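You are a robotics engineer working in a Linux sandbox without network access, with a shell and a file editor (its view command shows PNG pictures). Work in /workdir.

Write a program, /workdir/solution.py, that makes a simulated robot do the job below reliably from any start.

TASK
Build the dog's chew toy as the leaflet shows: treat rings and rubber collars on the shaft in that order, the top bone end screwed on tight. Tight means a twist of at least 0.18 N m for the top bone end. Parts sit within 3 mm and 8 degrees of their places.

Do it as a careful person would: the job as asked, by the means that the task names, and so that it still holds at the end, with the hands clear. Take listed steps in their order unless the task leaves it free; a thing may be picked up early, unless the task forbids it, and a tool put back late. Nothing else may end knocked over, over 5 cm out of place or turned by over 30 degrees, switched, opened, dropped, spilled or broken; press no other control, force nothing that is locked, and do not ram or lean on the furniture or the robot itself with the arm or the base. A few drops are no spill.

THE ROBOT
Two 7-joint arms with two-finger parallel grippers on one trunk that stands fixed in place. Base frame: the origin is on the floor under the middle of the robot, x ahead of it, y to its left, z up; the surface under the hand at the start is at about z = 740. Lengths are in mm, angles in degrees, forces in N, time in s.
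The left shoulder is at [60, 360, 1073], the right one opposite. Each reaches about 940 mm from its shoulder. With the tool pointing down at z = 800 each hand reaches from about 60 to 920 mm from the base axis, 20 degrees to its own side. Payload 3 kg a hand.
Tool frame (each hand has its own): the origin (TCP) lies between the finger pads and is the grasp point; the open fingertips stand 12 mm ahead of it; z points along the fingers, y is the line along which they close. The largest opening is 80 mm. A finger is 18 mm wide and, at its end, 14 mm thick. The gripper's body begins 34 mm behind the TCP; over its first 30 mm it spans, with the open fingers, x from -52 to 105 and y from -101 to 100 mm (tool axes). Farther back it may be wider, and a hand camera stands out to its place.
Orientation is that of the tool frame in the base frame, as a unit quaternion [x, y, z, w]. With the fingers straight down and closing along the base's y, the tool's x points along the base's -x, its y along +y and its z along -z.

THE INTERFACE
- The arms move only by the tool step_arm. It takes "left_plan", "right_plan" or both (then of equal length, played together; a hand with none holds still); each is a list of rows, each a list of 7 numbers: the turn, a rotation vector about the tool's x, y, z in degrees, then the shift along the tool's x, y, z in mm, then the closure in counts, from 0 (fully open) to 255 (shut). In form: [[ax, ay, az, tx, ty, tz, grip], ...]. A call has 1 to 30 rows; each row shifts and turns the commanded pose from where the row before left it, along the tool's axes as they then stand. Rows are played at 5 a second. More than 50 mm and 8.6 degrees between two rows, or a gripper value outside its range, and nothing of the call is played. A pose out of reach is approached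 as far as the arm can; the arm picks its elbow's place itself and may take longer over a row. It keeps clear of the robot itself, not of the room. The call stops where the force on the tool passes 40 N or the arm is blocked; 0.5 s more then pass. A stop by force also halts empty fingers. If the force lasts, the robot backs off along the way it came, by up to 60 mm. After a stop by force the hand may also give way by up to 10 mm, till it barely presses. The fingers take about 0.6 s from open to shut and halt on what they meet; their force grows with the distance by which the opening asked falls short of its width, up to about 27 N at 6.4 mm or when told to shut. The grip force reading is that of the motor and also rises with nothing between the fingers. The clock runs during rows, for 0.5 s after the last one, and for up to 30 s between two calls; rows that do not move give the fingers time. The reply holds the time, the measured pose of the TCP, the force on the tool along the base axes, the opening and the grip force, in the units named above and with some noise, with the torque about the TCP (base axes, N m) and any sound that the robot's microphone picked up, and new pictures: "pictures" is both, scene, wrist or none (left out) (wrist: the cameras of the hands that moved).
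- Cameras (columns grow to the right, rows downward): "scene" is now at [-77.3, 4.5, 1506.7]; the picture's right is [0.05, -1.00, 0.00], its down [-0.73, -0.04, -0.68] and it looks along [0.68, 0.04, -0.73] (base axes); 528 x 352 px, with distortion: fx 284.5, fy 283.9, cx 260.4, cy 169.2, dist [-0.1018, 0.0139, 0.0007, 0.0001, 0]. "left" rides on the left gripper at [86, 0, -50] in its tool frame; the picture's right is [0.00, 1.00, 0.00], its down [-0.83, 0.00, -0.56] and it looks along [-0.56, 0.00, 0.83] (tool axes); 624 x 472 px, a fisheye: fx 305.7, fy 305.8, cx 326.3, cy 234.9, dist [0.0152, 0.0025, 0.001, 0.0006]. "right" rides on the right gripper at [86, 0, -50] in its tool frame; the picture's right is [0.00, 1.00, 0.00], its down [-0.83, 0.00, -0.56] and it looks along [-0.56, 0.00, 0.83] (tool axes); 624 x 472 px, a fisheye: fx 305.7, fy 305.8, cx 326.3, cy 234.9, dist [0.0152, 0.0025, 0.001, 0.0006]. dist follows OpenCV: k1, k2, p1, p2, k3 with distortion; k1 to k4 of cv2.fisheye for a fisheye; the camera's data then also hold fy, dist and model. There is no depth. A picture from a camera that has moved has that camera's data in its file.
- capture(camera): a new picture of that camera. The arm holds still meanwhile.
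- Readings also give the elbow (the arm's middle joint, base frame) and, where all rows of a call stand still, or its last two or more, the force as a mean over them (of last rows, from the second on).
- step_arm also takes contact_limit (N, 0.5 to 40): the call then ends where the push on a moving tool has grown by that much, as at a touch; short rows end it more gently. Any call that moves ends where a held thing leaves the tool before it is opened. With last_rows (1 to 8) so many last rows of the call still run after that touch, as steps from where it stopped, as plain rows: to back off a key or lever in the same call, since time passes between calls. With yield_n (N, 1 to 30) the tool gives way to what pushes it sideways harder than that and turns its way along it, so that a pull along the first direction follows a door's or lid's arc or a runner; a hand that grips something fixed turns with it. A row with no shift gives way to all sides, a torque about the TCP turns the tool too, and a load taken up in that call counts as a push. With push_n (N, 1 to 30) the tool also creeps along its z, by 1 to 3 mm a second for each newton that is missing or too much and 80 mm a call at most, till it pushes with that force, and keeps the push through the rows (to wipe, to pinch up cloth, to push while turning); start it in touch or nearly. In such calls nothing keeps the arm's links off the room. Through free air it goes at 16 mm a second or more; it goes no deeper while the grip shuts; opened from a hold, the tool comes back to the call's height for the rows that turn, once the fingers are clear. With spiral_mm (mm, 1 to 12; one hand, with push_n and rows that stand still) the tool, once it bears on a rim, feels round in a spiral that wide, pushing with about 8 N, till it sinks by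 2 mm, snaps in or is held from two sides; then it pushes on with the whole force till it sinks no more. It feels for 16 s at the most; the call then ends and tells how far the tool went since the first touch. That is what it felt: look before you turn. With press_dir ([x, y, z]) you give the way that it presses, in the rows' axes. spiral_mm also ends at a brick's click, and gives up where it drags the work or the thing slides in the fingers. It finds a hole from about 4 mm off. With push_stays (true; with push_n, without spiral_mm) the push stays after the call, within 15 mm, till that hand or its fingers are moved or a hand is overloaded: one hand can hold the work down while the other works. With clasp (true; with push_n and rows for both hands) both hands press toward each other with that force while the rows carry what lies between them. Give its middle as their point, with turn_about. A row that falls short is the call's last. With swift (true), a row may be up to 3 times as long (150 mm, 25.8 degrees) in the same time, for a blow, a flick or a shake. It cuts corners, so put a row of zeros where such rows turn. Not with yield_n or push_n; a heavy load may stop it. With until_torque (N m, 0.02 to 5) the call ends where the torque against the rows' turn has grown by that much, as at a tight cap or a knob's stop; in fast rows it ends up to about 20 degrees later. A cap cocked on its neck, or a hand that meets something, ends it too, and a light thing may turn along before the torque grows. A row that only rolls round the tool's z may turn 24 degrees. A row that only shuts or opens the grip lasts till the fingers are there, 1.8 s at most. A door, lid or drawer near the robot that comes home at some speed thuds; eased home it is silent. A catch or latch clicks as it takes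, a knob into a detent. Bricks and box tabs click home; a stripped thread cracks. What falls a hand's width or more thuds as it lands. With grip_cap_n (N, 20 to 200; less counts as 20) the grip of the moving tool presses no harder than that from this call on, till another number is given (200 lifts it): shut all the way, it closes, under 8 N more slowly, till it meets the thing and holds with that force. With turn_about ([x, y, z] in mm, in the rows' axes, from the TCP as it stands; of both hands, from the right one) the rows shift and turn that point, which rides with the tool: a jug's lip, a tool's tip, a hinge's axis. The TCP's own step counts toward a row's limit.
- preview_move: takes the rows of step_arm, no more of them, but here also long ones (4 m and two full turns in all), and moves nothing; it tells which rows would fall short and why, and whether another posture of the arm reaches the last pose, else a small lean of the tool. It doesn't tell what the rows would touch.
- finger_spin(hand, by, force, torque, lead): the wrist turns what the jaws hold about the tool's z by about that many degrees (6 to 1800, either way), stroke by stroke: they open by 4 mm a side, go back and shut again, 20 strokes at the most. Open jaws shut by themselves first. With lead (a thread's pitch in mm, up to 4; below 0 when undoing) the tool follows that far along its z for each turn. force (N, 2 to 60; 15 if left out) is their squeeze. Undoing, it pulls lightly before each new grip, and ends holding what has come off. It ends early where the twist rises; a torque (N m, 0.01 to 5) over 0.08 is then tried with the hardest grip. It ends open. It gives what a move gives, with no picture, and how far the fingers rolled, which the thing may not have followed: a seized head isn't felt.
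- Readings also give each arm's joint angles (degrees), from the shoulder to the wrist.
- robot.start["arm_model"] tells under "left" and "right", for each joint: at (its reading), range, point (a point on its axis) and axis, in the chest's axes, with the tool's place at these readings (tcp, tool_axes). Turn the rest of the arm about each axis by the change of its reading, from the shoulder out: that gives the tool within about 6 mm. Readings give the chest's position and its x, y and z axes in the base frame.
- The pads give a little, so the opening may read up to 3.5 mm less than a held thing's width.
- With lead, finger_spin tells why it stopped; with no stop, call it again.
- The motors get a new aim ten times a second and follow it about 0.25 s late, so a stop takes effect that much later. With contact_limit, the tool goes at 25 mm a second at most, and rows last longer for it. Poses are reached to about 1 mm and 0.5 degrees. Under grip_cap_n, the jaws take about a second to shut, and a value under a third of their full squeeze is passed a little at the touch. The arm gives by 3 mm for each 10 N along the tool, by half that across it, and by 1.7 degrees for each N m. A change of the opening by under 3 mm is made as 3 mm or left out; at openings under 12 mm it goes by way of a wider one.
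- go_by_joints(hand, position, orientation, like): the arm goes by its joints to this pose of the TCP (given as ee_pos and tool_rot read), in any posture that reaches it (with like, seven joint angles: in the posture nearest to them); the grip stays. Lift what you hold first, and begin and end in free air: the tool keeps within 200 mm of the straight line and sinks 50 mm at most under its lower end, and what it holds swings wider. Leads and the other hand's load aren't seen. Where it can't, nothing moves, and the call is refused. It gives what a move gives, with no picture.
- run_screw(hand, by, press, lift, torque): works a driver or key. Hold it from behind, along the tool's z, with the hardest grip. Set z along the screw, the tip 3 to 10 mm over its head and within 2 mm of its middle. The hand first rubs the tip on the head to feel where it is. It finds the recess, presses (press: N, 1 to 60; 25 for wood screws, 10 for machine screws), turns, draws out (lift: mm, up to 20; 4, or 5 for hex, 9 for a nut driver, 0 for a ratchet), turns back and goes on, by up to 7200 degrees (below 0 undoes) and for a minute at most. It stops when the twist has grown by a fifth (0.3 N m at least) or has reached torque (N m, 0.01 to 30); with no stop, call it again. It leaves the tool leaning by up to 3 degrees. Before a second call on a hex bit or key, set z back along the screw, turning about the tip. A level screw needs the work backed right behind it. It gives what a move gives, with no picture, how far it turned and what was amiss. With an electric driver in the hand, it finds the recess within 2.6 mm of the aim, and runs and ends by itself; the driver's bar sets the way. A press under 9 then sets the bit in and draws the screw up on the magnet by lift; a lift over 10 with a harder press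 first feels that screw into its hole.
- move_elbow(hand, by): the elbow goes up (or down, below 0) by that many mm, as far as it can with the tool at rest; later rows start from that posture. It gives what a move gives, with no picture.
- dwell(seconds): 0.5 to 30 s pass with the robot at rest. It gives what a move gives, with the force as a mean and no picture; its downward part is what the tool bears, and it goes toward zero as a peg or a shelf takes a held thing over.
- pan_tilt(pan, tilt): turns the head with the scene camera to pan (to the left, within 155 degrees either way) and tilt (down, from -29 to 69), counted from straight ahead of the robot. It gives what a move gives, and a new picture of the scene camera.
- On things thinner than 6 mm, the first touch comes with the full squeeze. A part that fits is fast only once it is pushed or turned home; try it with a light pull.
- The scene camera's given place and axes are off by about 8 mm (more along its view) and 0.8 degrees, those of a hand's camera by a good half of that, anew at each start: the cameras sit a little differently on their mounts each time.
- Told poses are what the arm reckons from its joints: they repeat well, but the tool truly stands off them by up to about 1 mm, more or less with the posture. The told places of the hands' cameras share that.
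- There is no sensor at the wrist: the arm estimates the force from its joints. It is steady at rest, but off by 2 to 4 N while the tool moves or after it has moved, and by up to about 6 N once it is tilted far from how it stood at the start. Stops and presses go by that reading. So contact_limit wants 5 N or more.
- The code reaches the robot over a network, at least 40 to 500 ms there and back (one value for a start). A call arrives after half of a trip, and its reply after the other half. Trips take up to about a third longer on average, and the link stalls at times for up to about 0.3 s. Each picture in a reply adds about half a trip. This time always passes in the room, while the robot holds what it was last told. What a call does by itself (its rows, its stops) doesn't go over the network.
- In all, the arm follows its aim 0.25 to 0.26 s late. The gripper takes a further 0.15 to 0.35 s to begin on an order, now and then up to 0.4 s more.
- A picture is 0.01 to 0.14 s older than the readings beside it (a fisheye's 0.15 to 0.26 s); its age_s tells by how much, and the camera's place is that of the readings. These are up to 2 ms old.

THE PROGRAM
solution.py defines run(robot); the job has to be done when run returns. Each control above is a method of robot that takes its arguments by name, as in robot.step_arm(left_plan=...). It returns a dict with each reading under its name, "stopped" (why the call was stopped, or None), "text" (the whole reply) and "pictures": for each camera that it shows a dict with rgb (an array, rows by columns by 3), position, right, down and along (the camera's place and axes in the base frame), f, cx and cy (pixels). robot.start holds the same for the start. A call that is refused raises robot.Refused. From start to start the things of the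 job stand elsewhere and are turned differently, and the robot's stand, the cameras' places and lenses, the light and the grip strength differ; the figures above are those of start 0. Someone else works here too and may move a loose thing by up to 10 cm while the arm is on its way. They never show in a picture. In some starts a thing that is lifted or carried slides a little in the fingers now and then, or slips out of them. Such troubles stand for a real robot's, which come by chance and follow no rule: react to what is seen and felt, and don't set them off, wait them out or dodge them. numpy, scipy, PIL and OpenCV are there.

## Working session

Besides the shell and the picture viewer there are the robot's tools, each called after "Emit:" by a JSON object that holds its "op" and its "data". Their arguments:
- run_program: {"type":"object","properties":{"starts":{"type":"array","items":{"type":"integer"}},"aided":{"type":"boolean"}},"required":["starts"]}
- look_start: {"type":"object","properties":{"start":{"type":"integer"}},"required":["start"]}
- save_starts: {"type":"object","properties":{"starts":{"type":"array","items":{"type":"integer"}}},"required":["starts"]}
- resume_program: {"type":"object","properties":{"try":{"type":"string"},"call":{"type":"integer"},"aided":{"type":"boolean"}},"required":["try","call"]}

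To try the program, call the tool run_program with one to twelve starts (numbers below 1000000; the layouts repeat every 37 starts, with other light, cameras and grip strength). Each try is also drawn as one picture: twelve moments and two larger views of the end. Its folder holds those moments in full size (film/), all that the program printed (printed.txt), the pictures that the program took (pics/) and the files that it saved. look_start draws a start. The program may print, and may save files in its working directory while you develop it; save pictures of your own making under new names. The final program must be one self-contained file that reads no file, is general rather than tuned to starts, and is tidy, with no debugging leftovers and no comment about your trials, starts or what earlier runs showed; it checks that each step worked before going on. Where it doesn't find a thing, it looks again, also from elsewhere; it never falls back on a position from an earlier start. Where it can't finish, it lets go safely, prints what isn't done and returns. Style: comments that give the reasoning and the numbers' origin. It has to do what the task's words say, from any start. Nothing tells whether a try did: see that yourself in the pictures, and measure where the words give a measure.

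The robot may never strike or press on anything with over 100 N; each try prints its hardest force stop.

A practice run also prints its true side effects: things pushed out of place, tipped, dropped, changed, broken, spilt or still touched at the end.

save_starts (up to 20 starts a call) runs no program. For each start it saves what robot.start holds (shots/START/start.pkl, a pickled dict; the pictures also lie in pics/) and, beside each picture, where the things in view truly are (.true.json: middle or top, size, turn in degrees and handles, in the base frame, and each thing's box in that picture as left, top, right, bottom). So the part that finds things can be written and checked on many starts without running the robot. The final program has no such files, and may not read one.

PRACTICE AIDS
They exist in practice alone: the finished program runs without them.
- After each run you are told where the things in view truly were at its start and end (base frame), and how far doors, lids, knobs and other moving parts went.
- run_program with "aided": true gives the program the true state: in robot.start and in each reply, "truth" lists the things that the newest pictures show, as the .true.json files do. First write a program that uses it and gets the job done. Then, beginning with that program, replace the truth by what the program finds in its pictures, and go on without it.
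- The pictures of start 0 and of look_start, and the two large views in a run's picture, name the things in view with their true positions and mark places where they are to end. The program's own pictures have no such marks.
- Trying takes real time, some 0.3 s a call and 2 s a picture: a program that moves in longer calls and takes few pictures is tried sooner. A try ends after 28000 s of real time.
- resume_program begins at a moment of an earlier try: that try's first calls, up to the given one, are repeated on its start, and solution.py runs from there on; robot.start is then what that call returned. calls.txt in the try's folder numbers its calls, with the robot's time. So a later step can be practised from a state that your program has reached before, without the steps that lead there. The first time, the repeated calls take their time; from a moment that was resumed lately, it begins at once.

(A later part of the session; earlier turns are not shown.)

View /workdir/v/a.png

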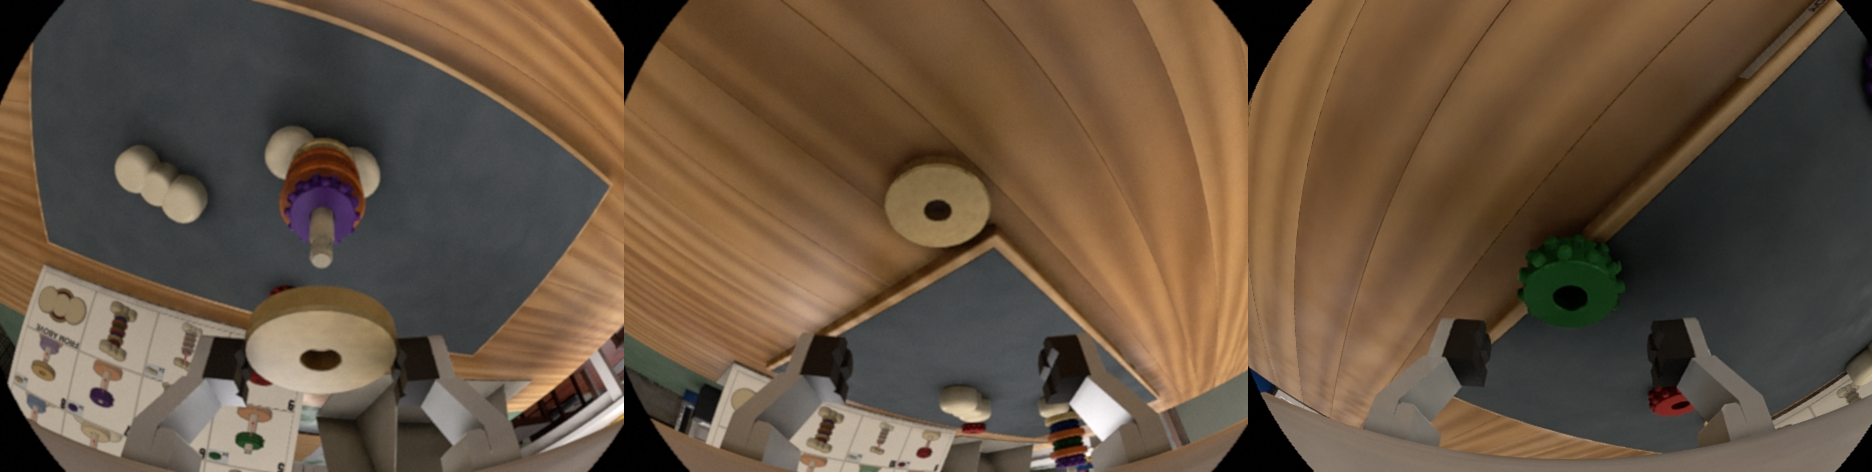

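```bash
cd /workdir && wc -l src/*.py && cat src/a_head.py src/b_vision.py
```

```text
  171 src/a_head.py
  185 src/b_vision.py
  250 src/c_find.py
  193 src/d_arm.py
  165 src/e_plan.py
  500 src/f_job.py
   85 src/z_dbg.py
 1549 total
"""Builds the dog's chew toy.

Lengths are in mm and angles in degrees, in the robot's base frame unless a name says otherwise.
"""
from dataclasses import dataclass
from functools import cache

import cv2
import numpy as np
from scipy.optimize import least_squares
from scipy.spatial.transform import Rotation

# ---------------------------------------------------------------- the kit

TABLE = 740.0                       # given with the robot
BOARD = TABLE + 12.0                # top of the parts board
BOARD_SIZE = np.array([320.0, 640.0])
ORDER = ("rawhide", "blue", "potato", "green", "potato", "purple", "rawhide", "red")

# Shapes, measured in close-ups. Each is a union of upright cylinders with rounded edges:
# (x of the axis, radius, bottom, top, rounding), with the origin in the middle of the underside.
RING = ((0, 25.0, 0, 9, 1.2),)
COLLAR = ((0, 21.0, 0, 15, 4.0),)   # round its nubs
BONE = ((-26, 20.0, 0, 26, 6.8), (26, 20.0, 0, 26, 6.8), (0, 17.0, 0, 26, 4.0))
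SHAFT = BONE + ((0, 6.0, 20, 122, 0.3), (0, 5.0, 118, 134, 0.8))
TIP = 134.0                         # height of the shaft's threaded tip
SEAT = 122.0                        # and of the shoulder on which the top bone end comes home


@dataclass(frozen=True)
class Kind:
    name: str
    colour: tuple                   # log(R/G), log(G/B), log(brightness), less the board's
    solids: tuple
    circles: tuple                  # radii of the sharp edges on its upper face
    width: float                    # between the fingers
    squeeze: float = 0.0            # opening asked for to hold it


def ring(name, colour):
    return Kind(name, colour, RING, (6.35,), 50.0)


def collar(name, colour):
    # A full squeeze turns the rubber's hole into an oval that binds on the shaft.
    return Kind(name, colour, COLLAR, (6.4, 17.7), 42.0, 39.0)


CREAM = (0.13, 0.19, 0.93)
KINDS = {
    "rawhide": ring("rawhide ring", (0.21, 0.37, 0.84)),
    "potato": ring("sweet potato ring", (0.61, 0.57, 0.74)),
    "blue": collar("blue collar", (-0.32, -0.45, 0.47)),
    "green": collar("green collar", (-0.49, 0.51, 0.27)),
    "purple": collar("purple collar", (0.39, -0.56, 0.39)),
    "red": collar("red collar", (1.01, 0.10, 0.54)),
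    "top": Kind("top bone end", CREAM, BONE, (), 34.0),
    "shaft": Kind("bone shaft", CREAM, SHAFT, (), 10.0),
}

# ---------------------------------------------------------------- geometry

UP = np.array([0.0, 0.0, 1.0])


def turn(degrees):
    """Rotation matrix of a rotation vector."""
    return Rotation.from_rotvec(degrees, degrees=True).as_matrix()


def turn_of(rot):
    return Rotation.from_matrix(rot).as_rotvec(degrees=True)


def wrap(angle, period=360.0):
    return (angle + period / 2) % period - period / 2


def unit(v):
    return v / np.linalg.norm(v, axis=-1, keepdims=True)


def circle(count):
    a = np.linspace(0, 2 * np.pi, count, endpoint=False)
    return np.stack([np.cos(a), np.sin(a), 0 * a], axis=1)


@dataclass(frozen=True, eq=False)
class Pose:
    pos: np.ndarray
    rot: np.ndarray

    def __matmul__(self, other):
        return Pose(self.out(other.pos), self.rot @ other.rot)

    def inverse(self):
        return Pose(-self.pos @ self.rot, self.rot.T)

    def out(self, points):
        """From this frame into its parent."""
        return np.asarray(points) @ self.rot.T + self.pos

    def into(self, points):
        return (np.asarray(points) - self.pos) @ self.rot

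    def shifted(self, by):
        return Pose(self.pos + by, self.rot)

    def at_height(self, z):
        return self.shifted((z - self.pos[2]) * UP)

    def turned(self, degrees, about):
        """Turned by a rotation vector about a point, both in the parent frame."""
        return Pose(about + turn(degrees) @ (self.pos - about), turn(degrees) @ self.rot)

    @property
    def yaw(self):
        """Taken from the y axis, which stays level when a tool leans."""
        return np.degrees(np.arctan2(-self.rot[0, 1], self.rot[1, 1]))

    @property
    def tilt(self):
        return np.degrees(np.arccos(min(1.0, abs(self.rot[2, 2]))))


def upright(pos, yaw=0.0):
    return Pose(np.array(pos, float), turn(yaw * UP))


def tool_pose(pos, yaw, lean=0.0):
    """Fingers down, the camera looking along yaw; a lean swings the fingertips that way."""
    return Pose(np.array(pos, float), turn(yaw * UP) @ turn([0, 180 - lean, 0]))


def distance_to(solids, points):
    """Signed distance of points from a shape, both in the shape's frame."""
    x, radius, low, high, rounding = np.array(solids, float).T
    p = points[..., None, :]
    side = np.hypot(p[..., 0] - x, p[..., 1]) - radius + rounding
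    end = abs(p[..., 2] - (low + high) / 2) - (high - low) / 2 + rounding
    outside = np.hypot(np.maximum(side, 0), np.maximum(end, 0))
    return (outside + np.minimum(np.maximum(side, end), 0) - rounding).min(axis=-1)


@dataclass(eq=False)
class Thing:
    key: str
    pose: Pose
    flat: bool = True               # lies flat on the board or the table

    @property
    def kind(self):
        return KINDS[self.key]

    @property
    def height(self):
        return self.kind.solids[-1][3]


def hand_boxes(gap):
    """The hand as boxes (low corner, high corner) in the tool frame, measured in pictures."""
    boxes = [((-18, -101, -45), (18, 101, -34)),        # palm
             ((-26, -101, -95), (26, 101, -45)),
             ((-52, -17, -80), (-26, 17, -45)),         # plug
             ((26, -8, -105), (80, 8, -66)),            # the camera's stalk
             ((74, -14, -82), (108, 14, -48))]          # camera
    for side in (1, -1):
        for inner, outer, back, front in ((0, 14, -10, 12), (6, 26, -34, -10)):   # fingertip, knuckle
            y = sorted(side * (gap / 2 + d) for d in (inner, outer))
            boxes.append(((-9, y[0], back), (9, y[1], front)))
    return np.array(boxes, float)


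# ---------------------------------------------------------------- pictures

class Mount:
    """Where a wrist camera sits: told place in the tool frame, and the error found in it."""

    def __init__(self, place):
        self.place = place
        self.shift = np.zeros(3)    # mm, tool frame
        self.twist = np.zeros(3)    # degrees, tool frame
        self.white = None           # the board's tone in this camera


class View:
    """A wrist camera's picture."""

    def __init__(self, picture, tool, gap, mount):
        self.rgb = cv2.GaussianBlur(np.asarray(picture["rgb"], np.float32), (0, 0), 0.7)
        self.axes = np.array([picture["right"], picture["down"], picture["along"]]).T
        self.focal = np.array([picture["f"], picture["fy"]])
        self.centre = np.array([picture["cx"], picture["cy"]])
        self.dist = picture["dist"]
        self.tool, self.gap, self.mount = tool, gap, mount

    @property
    def eye(self):
        return Pose(self.tool.out(self.mount.place + self.mount.shift),
                    turn(self.tool.rot @ self.mount.twist) @ self.axes)

    def pixels(self, points):
        q = self.eye.into(points)
        off = np.hypot(q[..., 0], q[..., 1]) + 1e-9
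        angle = np.arctan2(off, q[..., 2])
        angle = angle * np.polyval([*self.dist[::-1], 1], angle ** 2)
        return self.centre + self.focal * q[..., :2] * (angle / off)[..., None]

    def colours(self, points):
        px = self.pixels(points).astype(np.float32)
        rows = px.reshape(len(px), -1, 2)
        return cv2.remap(self.rgb, rows, None, cv2.INTER_LINEAR).reshape(*px.shape[:-1], 3)

    def shows(self, points):
        """Which points lie within the picture's bright circle and are not behind the hand."""
        px = self.pixels(points)
        size = np.array(self.rgb.shape[1::-1])
        seen = ((px > 3) & (px < size - 4)).all(-1) & (np.linalg.norm(px - self.centre, axis=-1) < 305)
        eye = self.mount.place + self.mount.shift
        ray = self.tool.into(points) - eye
        boxes = hand_boxes(self.gap)
        for low, high in (boxes[0], *boxes[5:]):
            a, b = (low - 2 - eye) / ray, (high + 2 - eye) / ray
            enters, leaves = np.minimum(a, b).max(-1), np.maximum(a, b).min(-1)
            seen &= (enters > leaves) | (enters > 1) | (leaves < 0)
        return seen


# ---------------------------------------------------------------- fitting shapes to edges

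def outline(kind, eye):
    """Points of a shape that show as edges from this eye, and the direction across each edge."""
    points, normals = [], []

    def add_rim(x, radius, z, rounding, end):
        out = circle(int(24 + 1.6 * radius))
        core = (radius - rounding) * out + [x, 0, z - end * rounding]
        sideways, upward = ((eye - core) * out).sum(1), (eye - core)[:, 2]
        graze = np.arccos(np.minimum(rounding / np.hypot(sideways, upward), 1))
        for way in (1, -1):
            # The line of sight grazes the rounding where its normal has this elevation.
            rise = np.arctan2(upward, sideways) + way * graze
            normal = np.cos(rise)[:, None] * out + np.sin(rise)[:, None] * UP
            keep = (np.cos(rise) > 0) & (end * np.sin(rise) >= 0)
            points.append((core + rounding * normal)[keep])
            normals.append(normal[keep])

    for radius in kind.circles:
        add_rim(0, radius, kind.solids[0][3], 0, 0)
    for x, radius, low, high, rounding in kind.solids if kind.solids is not COLLAR else ():
        add_rim(x, radius, high, rounding, 1)
        add_rim(x, radius, low, rounding, -1)
        heights = np.arange(low + rounding + 1, high - rounding, 2.5)[:, None]
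        span = np.hypot(eye[0] - x, eye[1])
        for way in (1, -1) if span > radius else ():
            a = np.arctan2(eye[1], eye[0] - x) + way * np.arccos(radius / span)
            normal = np.array([np.cos(a), np.sin(a), 0])
            points.append(radius * normal + [x, 0, 0] + heights * UP)
            normals.append(normal + 0 * heights)
    return np.concatenate(points), np.concatenate(normals)


STEPS = np.geomspace(1.5, 220, 26)[:, None]       # along a line of sight


def in_sight(points, view, others):
    """Which points none of the other things hides."""
    line = points[:, None] + unit(view.eye.pos - points)[:, None] * STEPS
    seen = np.ones(len(points), bool)
    for other in others if len(points) else ():
        if np.linalg.norm(other.pose.pos - points[0]) < 250:
            seen &= distance_to(other.kind.solids, other.pose.into(line)).min(axis=1) > -0.2
    return seen


def visible_outline(thing, view, others=()):
    """The outline in the base frame, without what is hidden or lies on the thing's own colour."""
    eye = thing.pose.into(view.eye.pos)
    points, normals = outline(thing.kind, eye)
    if not thing.kind.circles:
        line = (points + 0.8 * normals)[:, None] + unit(eye - points)[:, None] * np.r_[STEPS, -STEPS]
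        outer = distance_to(thing.kind.solids, line).min(axis=1) > 0
        points, normals = points[outer], normals[outer]
    points, normals = thing.pose.out(points), normals @ thing.pose.rot.T
    keep = view.shows(points)
    keep[keep] = in_sight(points[keep], view, [o for o in others if o is not thing])
    return points[keep], normals[keep]


class Edges:
    """The picture's contrast along short lines across a thing's outline."""
    STEP = 0.5      # px

    def __init__(self, thing, view, reach, others=()):
        self.points, self.normals = visible_outline(thing, view, others)
        self.scale = view.focal[0] / np.linalg.norm(self.points - view.eye.pos, axis=1)   # px per mm
        count = int(reach / self.STEP)
        self.offsets = np.arange(-count, count + 1) * self.STEP
        self.contrast = np.zeros((len(self.points), len(self.offsets)))
        if len(self.points):
            along = np.arange(-count - 1, count + 2)[:, None] * self.STEP
            line = self.points[:, None] + along * (self.normals / self.scale[:, None])[:, None]
            tangent = unit(np.cross(self.normals, self.points - view.eye.pos)) / self.scale[:, None]
            rgb = sum(view.colours(line + k * tangent[:, None]) for k in (-1, 0, 1)) / 3
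            self.contrast = np.linalg.norm(rgb[:, 2:] - rgb[:, :-2], axis=-1)

    def strongest(self):
        """Offset in px of the best edge on each line, near ones preferred, and a weight for it."""
        c = self.contrast
        peaks = (c[:, 1:-1] >= c[:, :-2]) & (c[:, 1:-1] >= c[:, 2:])
        near = np.exp(-0.5 * (self.offsets[1:-1] / (0.6 * self.offsets[-1])) ** 2)
        k = np.argmax(peaks * c[:, 1:-1] * near, axis=1) + 1
        rows = np.arange(len(c))
        before, peak, after = c[rows, k - 1], c[rows, k], c[rows, k + 1]
        fine = 0.5 * (after - before) / np.maximum(2 * peak - before - after, 1e-3)
        weight = peaks[rows, k - 1] * peak ** 2 / (peak ** 2 + 8 ** 2)    # grain is about 3 levels
        return self.offsets[k] + np.clip(fine, -0.5, 0.5) * self.STEP, weight


def fit(things, views, slack, others=(), reaches=(6, 4, 3, 2.5, 2.5), mounts=()):
    """Moves the things, and the mounts that are listed, till the outlines lie on the edges.

    slack is how far each thing may be off: mm along and degrees about the base axes, as standard
    deviations. Returns for each thing the share of its outline that lies on an edge.
    """
    sigma = np.concatenate([np.broadcast_to(slack, (len(things), 6)).ravel(),
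                            np.tile([6, 6, 6, 0.6, 0.6, 0.6], len(mounts))])
    moved = np.zeros(len(sigma))
    for reach in reaches:
        normal, right = np.diag(sigma ** -2.0), -moved / sigma ** 2
        hits = np.zeros((len(things), 2))
        for i, thing in enumerate(things):
            for view in views:
                edges = Edges(thing, view, reach, [*things, *others])
                if len(edges.points) < 8:
                    continue
                offset, weight = edges.strongest()
                hits[i] += (weight * (abs(offset) < 1.2)).sum(), len(weight)
                n = edges.normals * edges.scale[:, None]
                slope = np.zeros((len(n), len(sigma)))
                slope[:, 6 * i:6 * i + 6] = np.c_[n, np.radians(np.cross(edges.points - thing.pose.pos, n))]
                if view.mount in mounts:
                    k = 6 * (len(things) + mounts.index(view.mount))
                    swing = np.radians(np.cross(edges.points - view.eye.pos, n))
                    slope[:, k:k + 6] = -np.c_[n @ view.tool.rot, swing @ view.tool.rot]
                weight = weight / (1 + (offset / (0.3 * reach)) ** 2)      # stray edges count little
                normal += slope.T @ (weight[:, None] * slope)
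                right += slope.T @ (weight * offset)
        step = np.linalg.solve(normal, right)
        moved += step
        step = step.reshape(-1, 6)
        for thing, d in zip(things, step):
            thing.pose = Pose(thing.pose.pos + d[:3], turn(d[3:]) @ thing.pose.rot)
        for mount, d in zip(mounts, step[len(things):]):
            mount.shift, mount.twist = mount.shift + d[:3], mount.twist + d[3:]
    return hits[:, 0] / np.maximum(hits[:, 1], 1)
```

```bash
cd /workdir && cat src/c_find.py
```

```text
# ---------------------------------------------------------------- finding things

CELL = 2.0      # mm per pixel of the plan views below, which span all that the arms reach
PLAN = np.stack(np.meshgrid(np.arange(300, 1000, CELL), np.arange(-640, 640, CELL), [0.0],
                            indexing="ij"), axis=-1)[:, :, 0]


def tones(rgb):
    """Colour as log(R/G), log(G/B) and log(brightness): light and colour cast only shift these."""
    log = np.log(np.asarray(rgb) + 10.0)
    return np.stack([log[..., 0] - log[..., 1], log[..., 1] - log[..., 2], log.max(-1)], axis=-1)


def likeness(tone, colour):
    """0 to 1. Strong colours vary more with shade and gloss than pale ones."""
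    spread = 0.06 + 0.17 * np.hypot(*colour[:2])
    return np.exp(-0.5 * (((tone - colour) / [spread, spread, 0.35]) ** 2).sum(-1))


def plan_view(view, z):
    """The picture's tones laid onto the level plane at z, and where the picture shows it."""
    points = PLAN + z * UP
    return tones(view.colours(points)).astype(np.float32), view.shows(points)


def find_board(views):
    """The slate is the one large grey area on the wooden table. Its tone is the cameras' white."""
    votes = np.zeros(PLAN.shape[:2])
    samples = {view.mount: [] for view in views}
    for view in views:
        tone, seen = plan_view(view, BOARD)
        grey = seen & (abs(tone[..., 0] + 0.04) < 0.13) & (abs(tone[..., 1]) < 0.17) & (tone[..., 2] < 4.9)
        votes += 2.0 * grey - seen
        samples[view.mount].append((tone, grey))
    mask = cv2.morphologyEx((votes > 0).astype(np.uint8), cv2.MORPH_OPEN, np.ones((9, 9)))
    count, labels, stats, _ = cv2.connectedComponentsWithStats(mask)
    if count < 2:
        return None
    mask = labels == 1 + np.argmax(stats[1:, cv2.CC_STAT_AREA])
    middle, size, angle = cv2.minAreaRect(PLAN[mask][:, :2].astype(np.float32))
    if abs(np.sort(size) - BOARD_SIZE).max() > 45:
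        return None
    for mount, seen in samples.items():
        mount.white = np.median(np.concatenate([tone[grey & mask] for tone, grey in seen]), axis=0)
    return upright([*middle, BOARD], wrap(angle, 90))


def margin_on(board, points):
    """How far points lie inside the board's rim."""
    return (BOARD_SIZE / 2 - abs(board.into(points)[..., :2])).min(-1)


def stencils(kind):
    """Filters that answer 1 on the kind's plan shape in its own colour and 0 on an even area."""
    span = np.arange(-64, 65, CELL)
    grid = np.stack(np.meshgrid(span, span, [13.0], indexing="ij"), axis=-1)[:, :, 0]
    if kind.circles:
        r = np.hypot(grid[..., 0], grid[..., 1])
        face, hole = (r > 8) & (r < kind.width / 2 - 4), r < 4.5
        around = (r > kind.width / 2 + 3) & (r < kind.width / 2 + 9)
        return {0: face / face.sum() - 0.4 * hole / hole.sum() - 0.6 * around / around.sum()}
    result = {}
    for yaw in range(0, 180, 10):
        d = distance_to(BONE, upright([0, 0, 0], yaw).into(grid))
        face, around = d < -3, (d > 7) & (d < 17)
        result[yaw] = face / face.sum() - around / around.sum()
    return result


def candidates(key, plans, allowed):
    """Likely places (x, y, yaw) of a kind, best first, from plan views made at its height."""
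    kind = KINDS[key]
    filters = stencils(kind)
    total, count = np.zeros((len(filters), *allowed.shape), np.float32), 0.5
    for tone, seen in plans:
        like = (likeness(tone, kind.colour) * seen).astype(np.float32)
        clear = cv2.erode(seen.astype(np.uint8), np.ones((13, 13)))
        count = count + clear
        for layer, stencil in zip(total, filters.values()):
            # The views may disagree by a few mm, so each lends its best answer nearby.
            answer = np.maximum(cv2.filter2D(like, -1, stencil.astype(np.float32)), 0)
            layer += clear * (answer + cv2.dilate(answer, np.ones((5, 5)))) / 2
    score = total.max(axis=0) / count * allowed
    found = []
    while score.max() > 0.07 and len(found) < 5:
        i, j = np.unravel_index(score.argmax(), score.shape)
        found.append((*PLAN[i, j, :2], list(filters)[total[:, i, j].argmax()], score[i, j]))
        score[np.linalg.norm(PLAN - PLAN[i, j], axis=-1) < (30 if kind.circles else 45)] = 0
    return found


def align_cameras(views, mounts):
    """A first correction of the mounts: each collar has to be at one place in all pictures."""
    keys = [key for key, kind in KINDS.items() if kind.solids is COLLAR]
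    z = BOARD + COLLAR[0][3]
    places, sightings = np.zeros((len(keys), 2)), []
    for view in views:
        tone, seen = plan_view(view, z)
        for k, key in enumerate(keys):
            for x, y, _, score in candidates(key, [(tone - view.mount.white, seen)], seen)[:1]:
                if score > 0.25:
                    places[k] = x, y
                    sightings.append((k, view, view.pixels(np.array([x, y, z]))))

    def misfit(v):
        errors = v[places.size:].reshape(-1, 6)
        for mount, e in zip(mounts, errors):
            mount.shift, mount.twist = 5 * e[:3], 0.4 * e[3:]       # about as far off as told
        off = [view.pixels(np.array([*v[2 * k:2 * k + 2], z])) - px for k, view, px in sightings]
        return np.concatenate([np.ravel(off) / 1.5, 0.5 * errors.ravel()])

    misfit(least_squares(misfit, np.r_[places.ravel(), np.zeros(6 * len(mounts))], loss="soft_l1").x)


# How far a pose may give in a fit: x, y, z and the turns about them.
LYING = np.array([6, 6, 0.02, 0.01, 0.01, 10])
TILTED = np.array([6, 6, 2, 6, 6, 10])
COARSE = (10, 7, 5, 3, 2.5, 2.5)    # px searched for edges, round by round


def resting_poses(x, y, yaw, board):
    """The ways that a thing seen at x, y can lie, and whether flat: on the board, on the table,
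    or across the rim."""
    margin = margin_on(board, [x, y, BOARD])
    if margin > -8:
        yield upright([x, y, BOARD], yaw), True
    if margin < -15:
        yield upright([x, y, TABLE], yaw), True
    if -35 < margin < 12:
        local = board.into([x, y, BOARD])[:2]
        axis = np.argmin(BOARD_SIZE / 2 - abs(local))
        outward = board.rot[:, axis] * np.sign(local[axis])
        for tilt in (18, 30):
            pose = upright([x, y, BOARD - 2], yaw)
            yield pose.turned(tilt * np.cross(UP, outward), pose.pos + 10 * UP), False


def colour_match(thing, views, others=()):
    """How much the thing's upper face has its kind's colour, in the view that shows it best."""
    radius, height = (13, thing.height) if thing.kind.circles else (32, BONE[0][3])
    spots = radius * circle(16) + height * UP
    spots = thing.pose.out(spots[distance_to(thing.kind.solids, spots) < 0.3])
    best = 0.0
    for view in views:
        seen = spots[view.shows(spots) & in_sight(spots, view, [o for o in others if o is not thing])]
        if len(seen):
            tone = np.median(tones(view.colours(seen)), axis=0) - view.mount.white
            best = max(best, likeness(np.r_[tone[:2], thing.kind.colour[2]], thing.kind.colour))
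    return best


def find_loose(key, count, views, plans, board, taken):
    """Up to count things of a kind that lie about, away from those that are taken."""
    allowed = board.into(PLAN)[..., 0] < BOARD_SIZE[0] / 2 + 45       # the leaflet stands behind
    found = []
    for x, y, yaw, score in candidates(key, plans, allowed)[:count + 2]:
        if any(np.hypot(*(t.pose.pos[:2] - (x, y))) < 30 for t in taken):
            continue
        tries = []
        for pose, flat in resting_poses(x, y, yaw, board):
            thing = Thing(key, pose, flat)
            quality = fit([thing], views, LYING if flat else TILTED, taken, COARSE)[0]
            if flat or thing.pose.tilt > 8:
                tries.append((quality + 0.03 * flat, thing))
        if tries:
            quality, thing = max(tries, key=lambda t: t[0])
            if quality > 0.45 and colour_match(thing, views, taken) > 0.15:
                found.append((quality + score, thing))
    return [thing for _, thing in sorted(found, key=lambda t: -t[0])[:count]]


def stack_on(shaft, count):
    """The first parts of the order as they sit on the shaft."""
    parts, z = [], BONE[0][3]
    for key in ORDER[:count]:
        parts.append(Thing(key, shaft.pose @ upright(z * UP)))
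        z += parts[-1].height
    return parts


def plan_views(views, z):
    return [(tone - view.mount.white, seen) for view in views for tone, seen in [plan_view(view, z)]]


def shaft_places(count, views, board):
    """Where the shaft may stand, as (x, y, yaws): under the uppermost of count parts on it, under
    the part that comes next, or where a bone end lies."""
    parts = stack_on(Thing("shaft", upright([0, 0, BOARD])), count + 1)
    marks = [(part.key, part.pose.pos[2] + part.height) for part in parts[count - 1:]] if count else []
    if count == len(ORDER):
        marks.append(("top", BOARD + SEAT + 20))
    for key, z in [*marks, ("shaft", BOARD + 13)]:
        for x, y, yaw, _ in candidates(key, plan_views(views, z), margin_on(board, PLAN) > -120)[:3]:
            yield x, y, [yaw] if key == "shaft" else range(0, 180, 20)


def shaft_at(pose, count, views):
    """Fits the shaft with count parts on it near a pose. Returns it with a quality, in which the
    stem or the uppermost part counts as much as the bone end, which the loose top resembles."""
    shaft = Thing("shaft", pose)
    for reaches in (COARSE[:3], COARSE[3:]):
        quality = fit([shaft], views, LYING, stack_on(shaft, count), reaches)[0]
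    if count:
        mark = stack_on(shaft, count)[-1]
        upper = fit([mark], views, LYING / 6, [shaft], COARSE[3:])[0] * (colour_match(mark, views) > 0.1)
    else:
        stem = shaft.pose.out(np.arange(60, TIP, 10)[:, None] * UP)
        cream = [likeness(tones(view.colours(stem)) - view.mount.white, CREAM)[view.shows(stem)] for view in views]
        upper = min(1.0, 2 * np.mean([*np.concatenate(cream), 0]))
    return min(quality, 0.3 * quality + 0.7 * upper), shaft


def find_shaft(count, views, board, last):
    """The upright shaft, or None. It is tried first where it was last seen."""
    best, found = shaft_at(last.pose, count, views) if last else (0, None)
    for x, y, yaws in shaft_places(count, views, board):
        if best > 0.7:
            break
        floor = BOARD if margin_on(board, [x, y, BOARD]) > -5 else TABLE
        for yaw in yaws:
            quality, shaft = shaft_at(upright([x, y, floor], yaw), count, views)
            if quality > best:
                best, found = quality, shaft
    return found if best > 0.45 else None


def find_on_shaft(shaft, count, views):
    """The part that follows count others, if it is on the shaft: on its seat, or caught higher up."""
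    below = stack_on(shaft, count)
    seat = BONE[0][3] + sum(part.height for part in below)
    key = (*ORDER, "top")[count]
    best, found = 0.5, None
    for z in np.arange(seat, TIP + 3, 4):
        for yaw in range(0, 180, 15) if key == "top" else (0,):
            part = Thing(key, shaft.pose @ upright(z * UP, yaw), flat=False)
            quality = fit([part], views, [1, 1, 1.5, 1, 1, 8], [shaft, *below], (5, 3, 2.5))[0]
            off_axis = np.hypot(*shaft.pose.into(part.pose.pos)[:2])
            if quality > best and off_axis < 4 and colour_match(part, views, [shaft]) > 0.15:
                best, found = quality, part
        if found and is_seated(found, shaft, count):
            break
    return found


def is_seated(part, shaft, count):
    """Whether the part lies on the count others, within the 3 mm and 8 degrees that are allowed."""
    seat = BONE[0][3] + sum(other.height for other in stack_on(shaft, count))
    return np.linalg.norm(shaft.pose.into(part.pose.pos) - seat * UP) < 3 and part.pose.tilt < 8
```

```bash
cd /workdir && cat src/d_arm.py src/e_plan.py
```

```text
# ---------------------------------------------------------------- the arms

TRAVEL = BOARD + TIP + 60       # at this height a hand and its load pass over the toy


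class Setback(Exception):
    """A step went wrong in a way that a new look and another go may mend."""


class Link:
    """The robot and its latest readings."""

    def __init__(self, robot):
        self.robot, self.readings = robot, robot.start

    def step(self, **arguments):
        self.readings = self.robot.step_arm(**arguments)
        return self.readings["stopped"]


class Arm:
    def __init__(self, link, name):
        self.link, self.name = link, name
        self.side = 1 if name == "left" else -1
        model = link.readings["arm_model"][name]
        self.shoulder = np.add(link.readings["chest position"], model["point"][0])
        self.mount = Mount(self.pose.into(link.readings["pictures"][name]["position"]))
        self.home = tool_pose([420, 500 * self.side, 1030], 0)      # out of the other arm's way
        self.opening = self.gap
        self.load = None        # the thing in the hand
        self.hold = None        # and its pose in the tool frame
        self.hold_known = True  # false once it has slid too far to be made out
        self.refused = set()    # grips, with their things, that the joints turned out not to allow

    def reading(self, name):
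        return self.link.readings[f"{self.name}_{name}"]

    @property
    def pose(self):
        return Pose(np.array(self.reading("ee_pos")), Rotation.from_quat(self.reading("tool_rot")).as_matrix())

    @property
    def gap(self):
        return self.reading("finger_gap")

    def look(self):
        picture = self.link.robot.capture(camera=self.name)["pictures"][self.name]
        return View(picture, self.pose, self.gap, self.mount)

    # The arm's build, from arm_model: the last joint sits 207 mm behind the TCP and 88 mm beside
    # the wrist, and the wrist gets 719 mm from the shoulder.

    def wrist(self, tool):
        joint = tool.out([0, 0, -207])
        inward = tool.into(self.shoulder) * [1, 1, 0]
        return joint + 88 * tool.rot @ unit(inward)

    def reaches(self, tool):
        return np.linalg.norm(self.wrist(tool) - self.shoulder) < 709 and abs(self.winding(tool)) < 150

    def bearing(self, point):
        return np.degrees(np.arctan2(point[1] - self.shoulder[1], point[0] - self.shoulder[0]))

    def winding(self, tool):
        """The hand's yaw from the middle of the last joint's range, which runs 164 degrees each way."""
        return wrap(tool.yaw - self.bearing(tool.pos) + 45 * self.side)

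    def wound(self, tool, least):
        """The pose as it is or half a turn on, so that its winding is within 180 degrees over least."""
        return tool if 0 <= self.winding(tool) - least < 180 else tool.turned(180 * UP, tool.pos)

    def path(self, start, goal, step):
        """Poses along a straight line; the hand turns the way round that its last joint allows."""
        spin = (self.winding(goal) - self.winding(start)) + (self.bearing(goal.pos) - self.bearing(start.pos))
        rest = turn_of(start.rot.T @ turn(-spin * UP) @ goal.rot)
        count = int(max(np.linalg.norm(goal.pos - start.pos) / step,
                        (abs(spin) + np.linalg.norm(rest)) / (step / 5))) + 1
        return [Pose(start.pos + t * (goal.pos - start.pos), turn(t * spin * UP) @ start.rot @ turn(t * rest))
                for t in np.arange(1, count + 1) / count]

    def rows(self, poses):
        grip = float(np.clip(255 * (1 - self.opening / 80), 0, 255))
        steps = [a.inverse() @ b for a, b in zip([self.pose, *poses], poses)]
        return [[*turn_of(s.rot).tolist(), *s.pos.tolist(), grip] for s in steps]

    def play(self, poses, **options):
        """Runs through the poses and lets the arm settle. Returns why it was stopped, or None."""
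        rows = self.rows([*poses, poses[-1]])
        for k in range(0, len(rows), 30):
            stopped = self.link.step(**{f"{self.name}_plan": rows[k:k + 30]}, **options)
            if self.load and not self.holds():
                name, self.load = self.load.kind.name, None
                raise Setback(f"the {name} is no longer between the fingers")
            if stopped:
                return stopped
        return None

    def holds(self):
        """Empty jaws either shut or, at a collar's opening, read no force; a collar gives 2 N or more."""
        width = self.load.kind.width
        return 0.5 * width < self.gap < width + 8 and self.reading("grip_force") > 1

    def feel_to(self, goal, step=4, limit=6):
        """A slow move that ends at a touch. Returns whether it did."""
        return bool(self.play(self.path(self.pose, goal, step), contact_limit=limit))

    def go(self, goal, tolerance=2.5, step=40):
        """Rows count from the commanded pose, which the arm may miss, so the rest is made up."""
        for _ in range(4):
            stopped = self.play(self.path(self.pose, goal, step))
            if stopped:
                raise Setback(f"the {self.name} arm was stopped: {stopped}")
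            miss = goal.inverse() @ self.pose
            if np.linalg.norm(miss.pos) < tolerance and np.linalg.norm(turn_of(miss.rot)) < 1:
                return
        if np.linalg.norm(miss.pos) > tolerance + 3:
            raise Setback(f"the {self.name} arm falls short of its goal")

    def waypoints(self, goal):
        """Straight up, across over everything, straight down."""
        up = [self.pose.at_height(TRAVEL)] if self.pose.pos[2] < TRAVEL - 4 else []
        across = [goal.at_height(TRAVEL)] if goal.pos[2] < TRAVEL else []
        return [*up, *across, goal]

    def travel(self, goal):
        for pose in self.waypoints(goal):
            self.go(pose, step=25 if self.load else 40)

    def can_travel(self, goal):
        stops = [self.pose, *self.waypoints(goal)]
        poses = [pose for a, b in zip(stops, stops[1:]) for pose in self.path(a, b, 200)]
        reply = self.link.robot.preview_move(**{f"{self.name}_plan": self.rows(poses)})
        return f"{self.name} hand would fall short" not in reply

    def park(self):
        if np.linalg.norm(self.pose.pos - self.home.pos) > 20:
            self.travel(self.home)

    def sink_to(self, goal):
        """Comes down on a pose exactly. The joints stick at small steps from rest, but keep one
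        offset while they move one way, so the last millimetres go in stages that each correct it."""
        for above in (9, 6, 3, 0):
            stage = goal.shifted(above * UP)
            if self.play(self.path(self.pose, stage, 15)) or above < 9 and self.pose.pos[2] > stage.pos[2] + 2.5:
                raise Setback(f"something is in the way of the {self.name} hand")

    def set_fingers(self, opening):
        self.opening = opening
        self.link.step(**{f"{self.name}_plan": self.rows([self.pose] * 5)})

    def grasp(self, kind):
        """After a long run the jaws may come to rest deep in rubber, so they close on it from near by."""
        for _ in range(3):
            if kind.squeeze:
                self.set_fingers(kind.width + 3)
            self.set_fingers(kind.squeeze)
            if self.gap > kind.squeeze - 0.5:
                return

    def release(self):
        width, self.load = self.load.kind.width, None
        self.set_fingers(width + 16)

    @property
    def carried(self):
        """The load's pose."""
        return self.pose @ self.hold

    def placing(self, pos, yaw_by=0.0):
        """The tool pose that has the load's underside level and at pos."""
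        load = self.carried
        level = np.cross(load.rot[:, 2], UP)
        level *= load.tilt / max(np.linalg.norm(level), 1e-9)
        return self.pose.turned(level, load.pos).turned(yaw_by * UP, load.pos).shifted(pos - load.pos)

    def twist(self, degrees, **options):
        """Turns the hand clockwise, seen from above, about the load's axis."""
        start, axis = self.pose, self.carried.pos
        count = int(degrees / 8) + 1
        stopped = self.play([start.turned(-degrees * k / count * UP, axis) for k in range(1, count + 1)], **options)
        if stopped:
            raise Setback(f"the {self.name} hand was stopped in turning: {stopped}")

    def set_down(self, z):
        """Lowers the load till it is borne, with its underside at about z, and lets go."""
        thing, tool = self.load, self.pose.shifted((z - self.carried.pos[2]) * UP)
        if self.pose.pos[2] < tool.pos[2] + 6 or not self.feel_to(tool.shifted(4 * UP)):
            self.feel_to(tool.shifted(-1.5 * UP), step=1.2, limit=5)
        thing.pose = upright([*self.carried.pos[:2], z], self.carried.yaw)
        self.release()
        self.go(self.pose.shifted(45 * UP), step=20)


# ---------------------------------------------------------------- planning

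@cache
def hand_points(gap):
    """Points all over the hand's surface, closer together than the shaft is thick."""
    points = []
    for low, high in hand_boxes(gap):
        axes = [np.linspace(a, b, int((b - a) / 9) + 2) for a, b in zip(low, high)]
        grid = np.stack(np.meshgrid(*axes), axis=-1).reshape(-1, 3)
        points.append(grid[(np.isclose(grid, low) | np.isclose(grid, high)).any(axis=1)])
    return np.concatenate(points)


def clearance(arm, tool, gap, things, board):
    """The room left round the hand, the wrist and the forearm.

    Hands come straight down, so where the lowest pose is clear the way to it is clear too.
    """
    hand = tool.out(hand_points(gap))
    if (hand[:, 2] < np.where(margin_on(board, hand) > -3, BOARD, TABLE) + 0.5).any():
        return 0.0
    wrist = arm.wrist(tool)
    forearm = unit(arm.shoulder - wrist)
    across = unit(np.cross(tool.rot[:, 2], forearm))
    balls = np.array([*(tool.out([0, 0, -z]) for z in (145, 175, 210, 245)),
                      *(wrist + a * forearm + b * across for a in (0, 50, 100, 160) for b in (-70, 0, 70))])
    points = np.r_[hand, balls]
    radii = np.r_[np.zeros(len(hand)), np.full(len(balls), 50.0)]
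    # The leaflet and its twin stand 20 mm or more behind the board and lean back by 22 degrees.
    wall = BOARD_SIZE[0] / 2 + 20 + np.minimum(0.4 * (points[:, 2] - TABLE), 70)
    least = (wall - board.into(points)[:, 0] - radii).min()
    for thing in things:
        top = thing.pose.pos[2] + thing.height
        near = (points[:, 2] - radii < top + 30) & (np.hypot(*(points - thing.pose.pos)[:, :2].T) - radii < 80)
        if near.any():
            room = (distance_to(thing.kind.solids, thing.pose.into(points[near])) - radii[near]).min()
            least = min(least, room - 5 * (top > BOARD + 30))       # a touch would topple the toy
    return least


@dataclass(frozen=True, eq=False)
class Grip:
    pose: Pose          # of the tool, in the thing's frame
    gap: float          # on the way in; 0 for shut fingertips pressed on top of the thing
    cost: float         # 0 for a square grip, along the thing's axis


@cache
def grips(key):
    """Ways to take hold of a kind. Leaning ones reach farther and get past the shaft."""
    kind, found = KINDS[key], []
    gap = kind.width + 14
    # The fingertips, 12 mm ahead of the TCP, stay 1.5 mm over whatever is under the gripped piece.
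    floor, height, yaws, rolls = 0, 13.5, range(0, 360, 10), (0,)
    if key == "top":        # across the waist, and high enough to clear the collar under it later
        height, yaws, rolls = 18.5, (0, 180), (0, -5, 5, -10, 10)
    if key == "shaft":      # by its thread, which stands out even from the full stack
        floor = TIP - 11
    for lean in (0, 10, 16, 22, 28, 33, -10, -18, -26, -34):
        for roll in rolls:
            tilt = tool_pose([0, 0, 0], 0, lean) @ Pose(np.zeros(3), turn([roll, 0, 0]))
            tips = hand_points(gap)[hand_points(gap)[:, 2] > 0]
            z = max(height, floor + 1.5 - tilt.out(tips)[:, 2].min())
            cost = 30 * bool(lean or roll) + abs(lean) + 3 * abs(roll) + 10 * (lean < 0)
            found += [Grip(upright(z * UP, yaw) @ tilt, gap, cost) for yaw in yaws]
    for lean in (0, 10, 16, 22, 28) if key != "shaft" else ():
        tilt = tool_pose([0, 0, 0], 0, lean)
        press = tilt.shifted(-tilt.out([9 * bool(lean), 0, 12]))
        found += [Grip(upright(kind.solids[0][3] * UP, yaw) @ press, 0, 55 + lean) for yaw in range(0, 360, 20)]
    return found


def best_grip(arm, thing, others, board, limit=150, presses=False):
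    """The cheapest clear grip within the arm's reach and under the limit, as (cost, grip), or None."""
    options = []
    for grip in grips(thing.key):
        if grip.cost < limit and (grip.gap or presses and thing.flat) and (thing, grip) not in arm.refused:
            tool = thing.pose @ grip.pose
            if arm.reaches(tool):
                options.append((grip.cost + 0.03 * abs(wrap(tool.yaw - arm.bearing(tool.pos))), grip, tool))
    best = None
    for cost, grip, tool in sorted(options, key=lambda option: option[0]):
        if cost >= limit:
            break
        room = clearance(arm, tool, grip.gap, others, board)
        cost += 1.5 * max(0, 12 - room) + 10 * max(0, 5 - room)
        if room > 2 and cost < limit:
            limit, best = cost, (cost, grip)
    return best


def easy_to_take(thing, takers, others, board):
    """Whether a taker can grip the thing squarely, even if it ends up a little farther off."""
    return any(best_grip(arm, Thing(thing.key, thing.pose.shifted(12 * unit(thing.pose.pos - arm.shoulder) * [1, 1, 0])),
                         others, board, limit=8) for arm in takers)


def free_spot(arm, thing, grip, takers, others, board):
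    """A pose on the board in which the arm can set a thing down for a taker, or None."""
    spots = board.out([[x, y, 0] for x in range(-115, 100, 20) for y in range(-270, 271, 20)])

    def cost(spot):
        crowding = sum(max(0, (150 if t.key == "shaft" else 90) - np.hypot(*(t.pose.pos - spot)[:2])) for t in others)
        return 6 * crowding + np.linalg.norm(spot - thing.pose.pos)

    leaning_back = grip.pose.rot[2, 0] > 0.05
    for spot in sorted(spots, key=cost):
        if any(distance_to(t.kind.solids, t.pose.into(spot + 8 * UP)) < (60 if thing.key == "top" else 40) for t in others):
            continue
        for aside in (0, 30, -30, 60, -60, 90, -90):
            placed = Thing(thing.key, upright(spot, arm.bearing(spot) + aside + 180 * leaning_back - grip.pose.yaw))
            tool = placed.pose @ grip.pose
            if arm.reaches(tool.shifted(10 * unit(spot - arm.shoulder))) and clearance(arm, tool, grip.gap, others, board) > 10:
                if easy_to_take(placed, takers, others, board):
                    return placed.pose
                break
    return None


def slides(arm, thing, grip, others, board):
    """The thing at each place, nearest first, to which the arm can slide it in a straight line."""
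    rim = thing.pose.out(np.concatenate([radius * circle(16) + [x, 0, 8] for x, radius, *_ in thing.kind.solids[:3]]))
    ways = circle(16)
    for distance in range(15, 181, 15):
        still_open = []
        for way in ways:
            moved = Thing(thing.key, thing.pose.shifted(distance * way))
            tool = moved.pose @ grip.pose
            if (arm.reaches(tool) and margin_on(board, moved.pose.pos) > min(40, margin_on(board, thing.pose.pos))
                    and all(distance_to(t.kind.solids, t.pose.into(rim + distance * way)).min() > 6 for t in others)
                    and clearance(arm, tool, grip.gap, others, board) > 2):
                still_open.append(way)
                yield moved
        ways = still_open


def drag_goal(arm, thing, grip, arms, others, board):
    """The nearest place to drag a thing to from which it can be gripped, squarely if possible,
    even if it ends up 10 mm off."""
    places = list(slides(arm, thing, grip, others, board))
    for limit in (8, 55):
        for moved in places:
            if all(any(best_grip(a, Thing(thing.key, moved.pose.shifted(off)), others, board, limit) for a in arms)
                   for off in 10 * circle(4)):
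                return moved
    return None


def station(arm, shaft, board):
    """The hand's pose over the shaft, or None if out of reach. The camera should see both lobes
    of the bone end, and the dark board behind the tip."""
    options = []
    for aside in range(-90, 91, 10):
        yaw = arm.bearing(shaft.pose.pos) + aside
        behind = upright(shaft.pose.pos, yaw).out([125, 0, 0])
        cost = (0.1 * abs(aside) + 10 * np.cos(np.radians(yaw - shaft.pose.yaw)) ** 2
                + 0.5 * np.clip(20 - margin_on(board, behind), 0, 60))
        options.append((cost, yaw))
    for _, yaw in sorted(options):
        low = tool_pose(shaft.pose.out((TIP - 30) * UP), yaw)
        if arm.reaches(low) and arm.reaches(low.shifted(155 * UP)) and clearance(arm, low, 66, [], board) > 3:
            return low.shifted(90 * UP)
    return None
```

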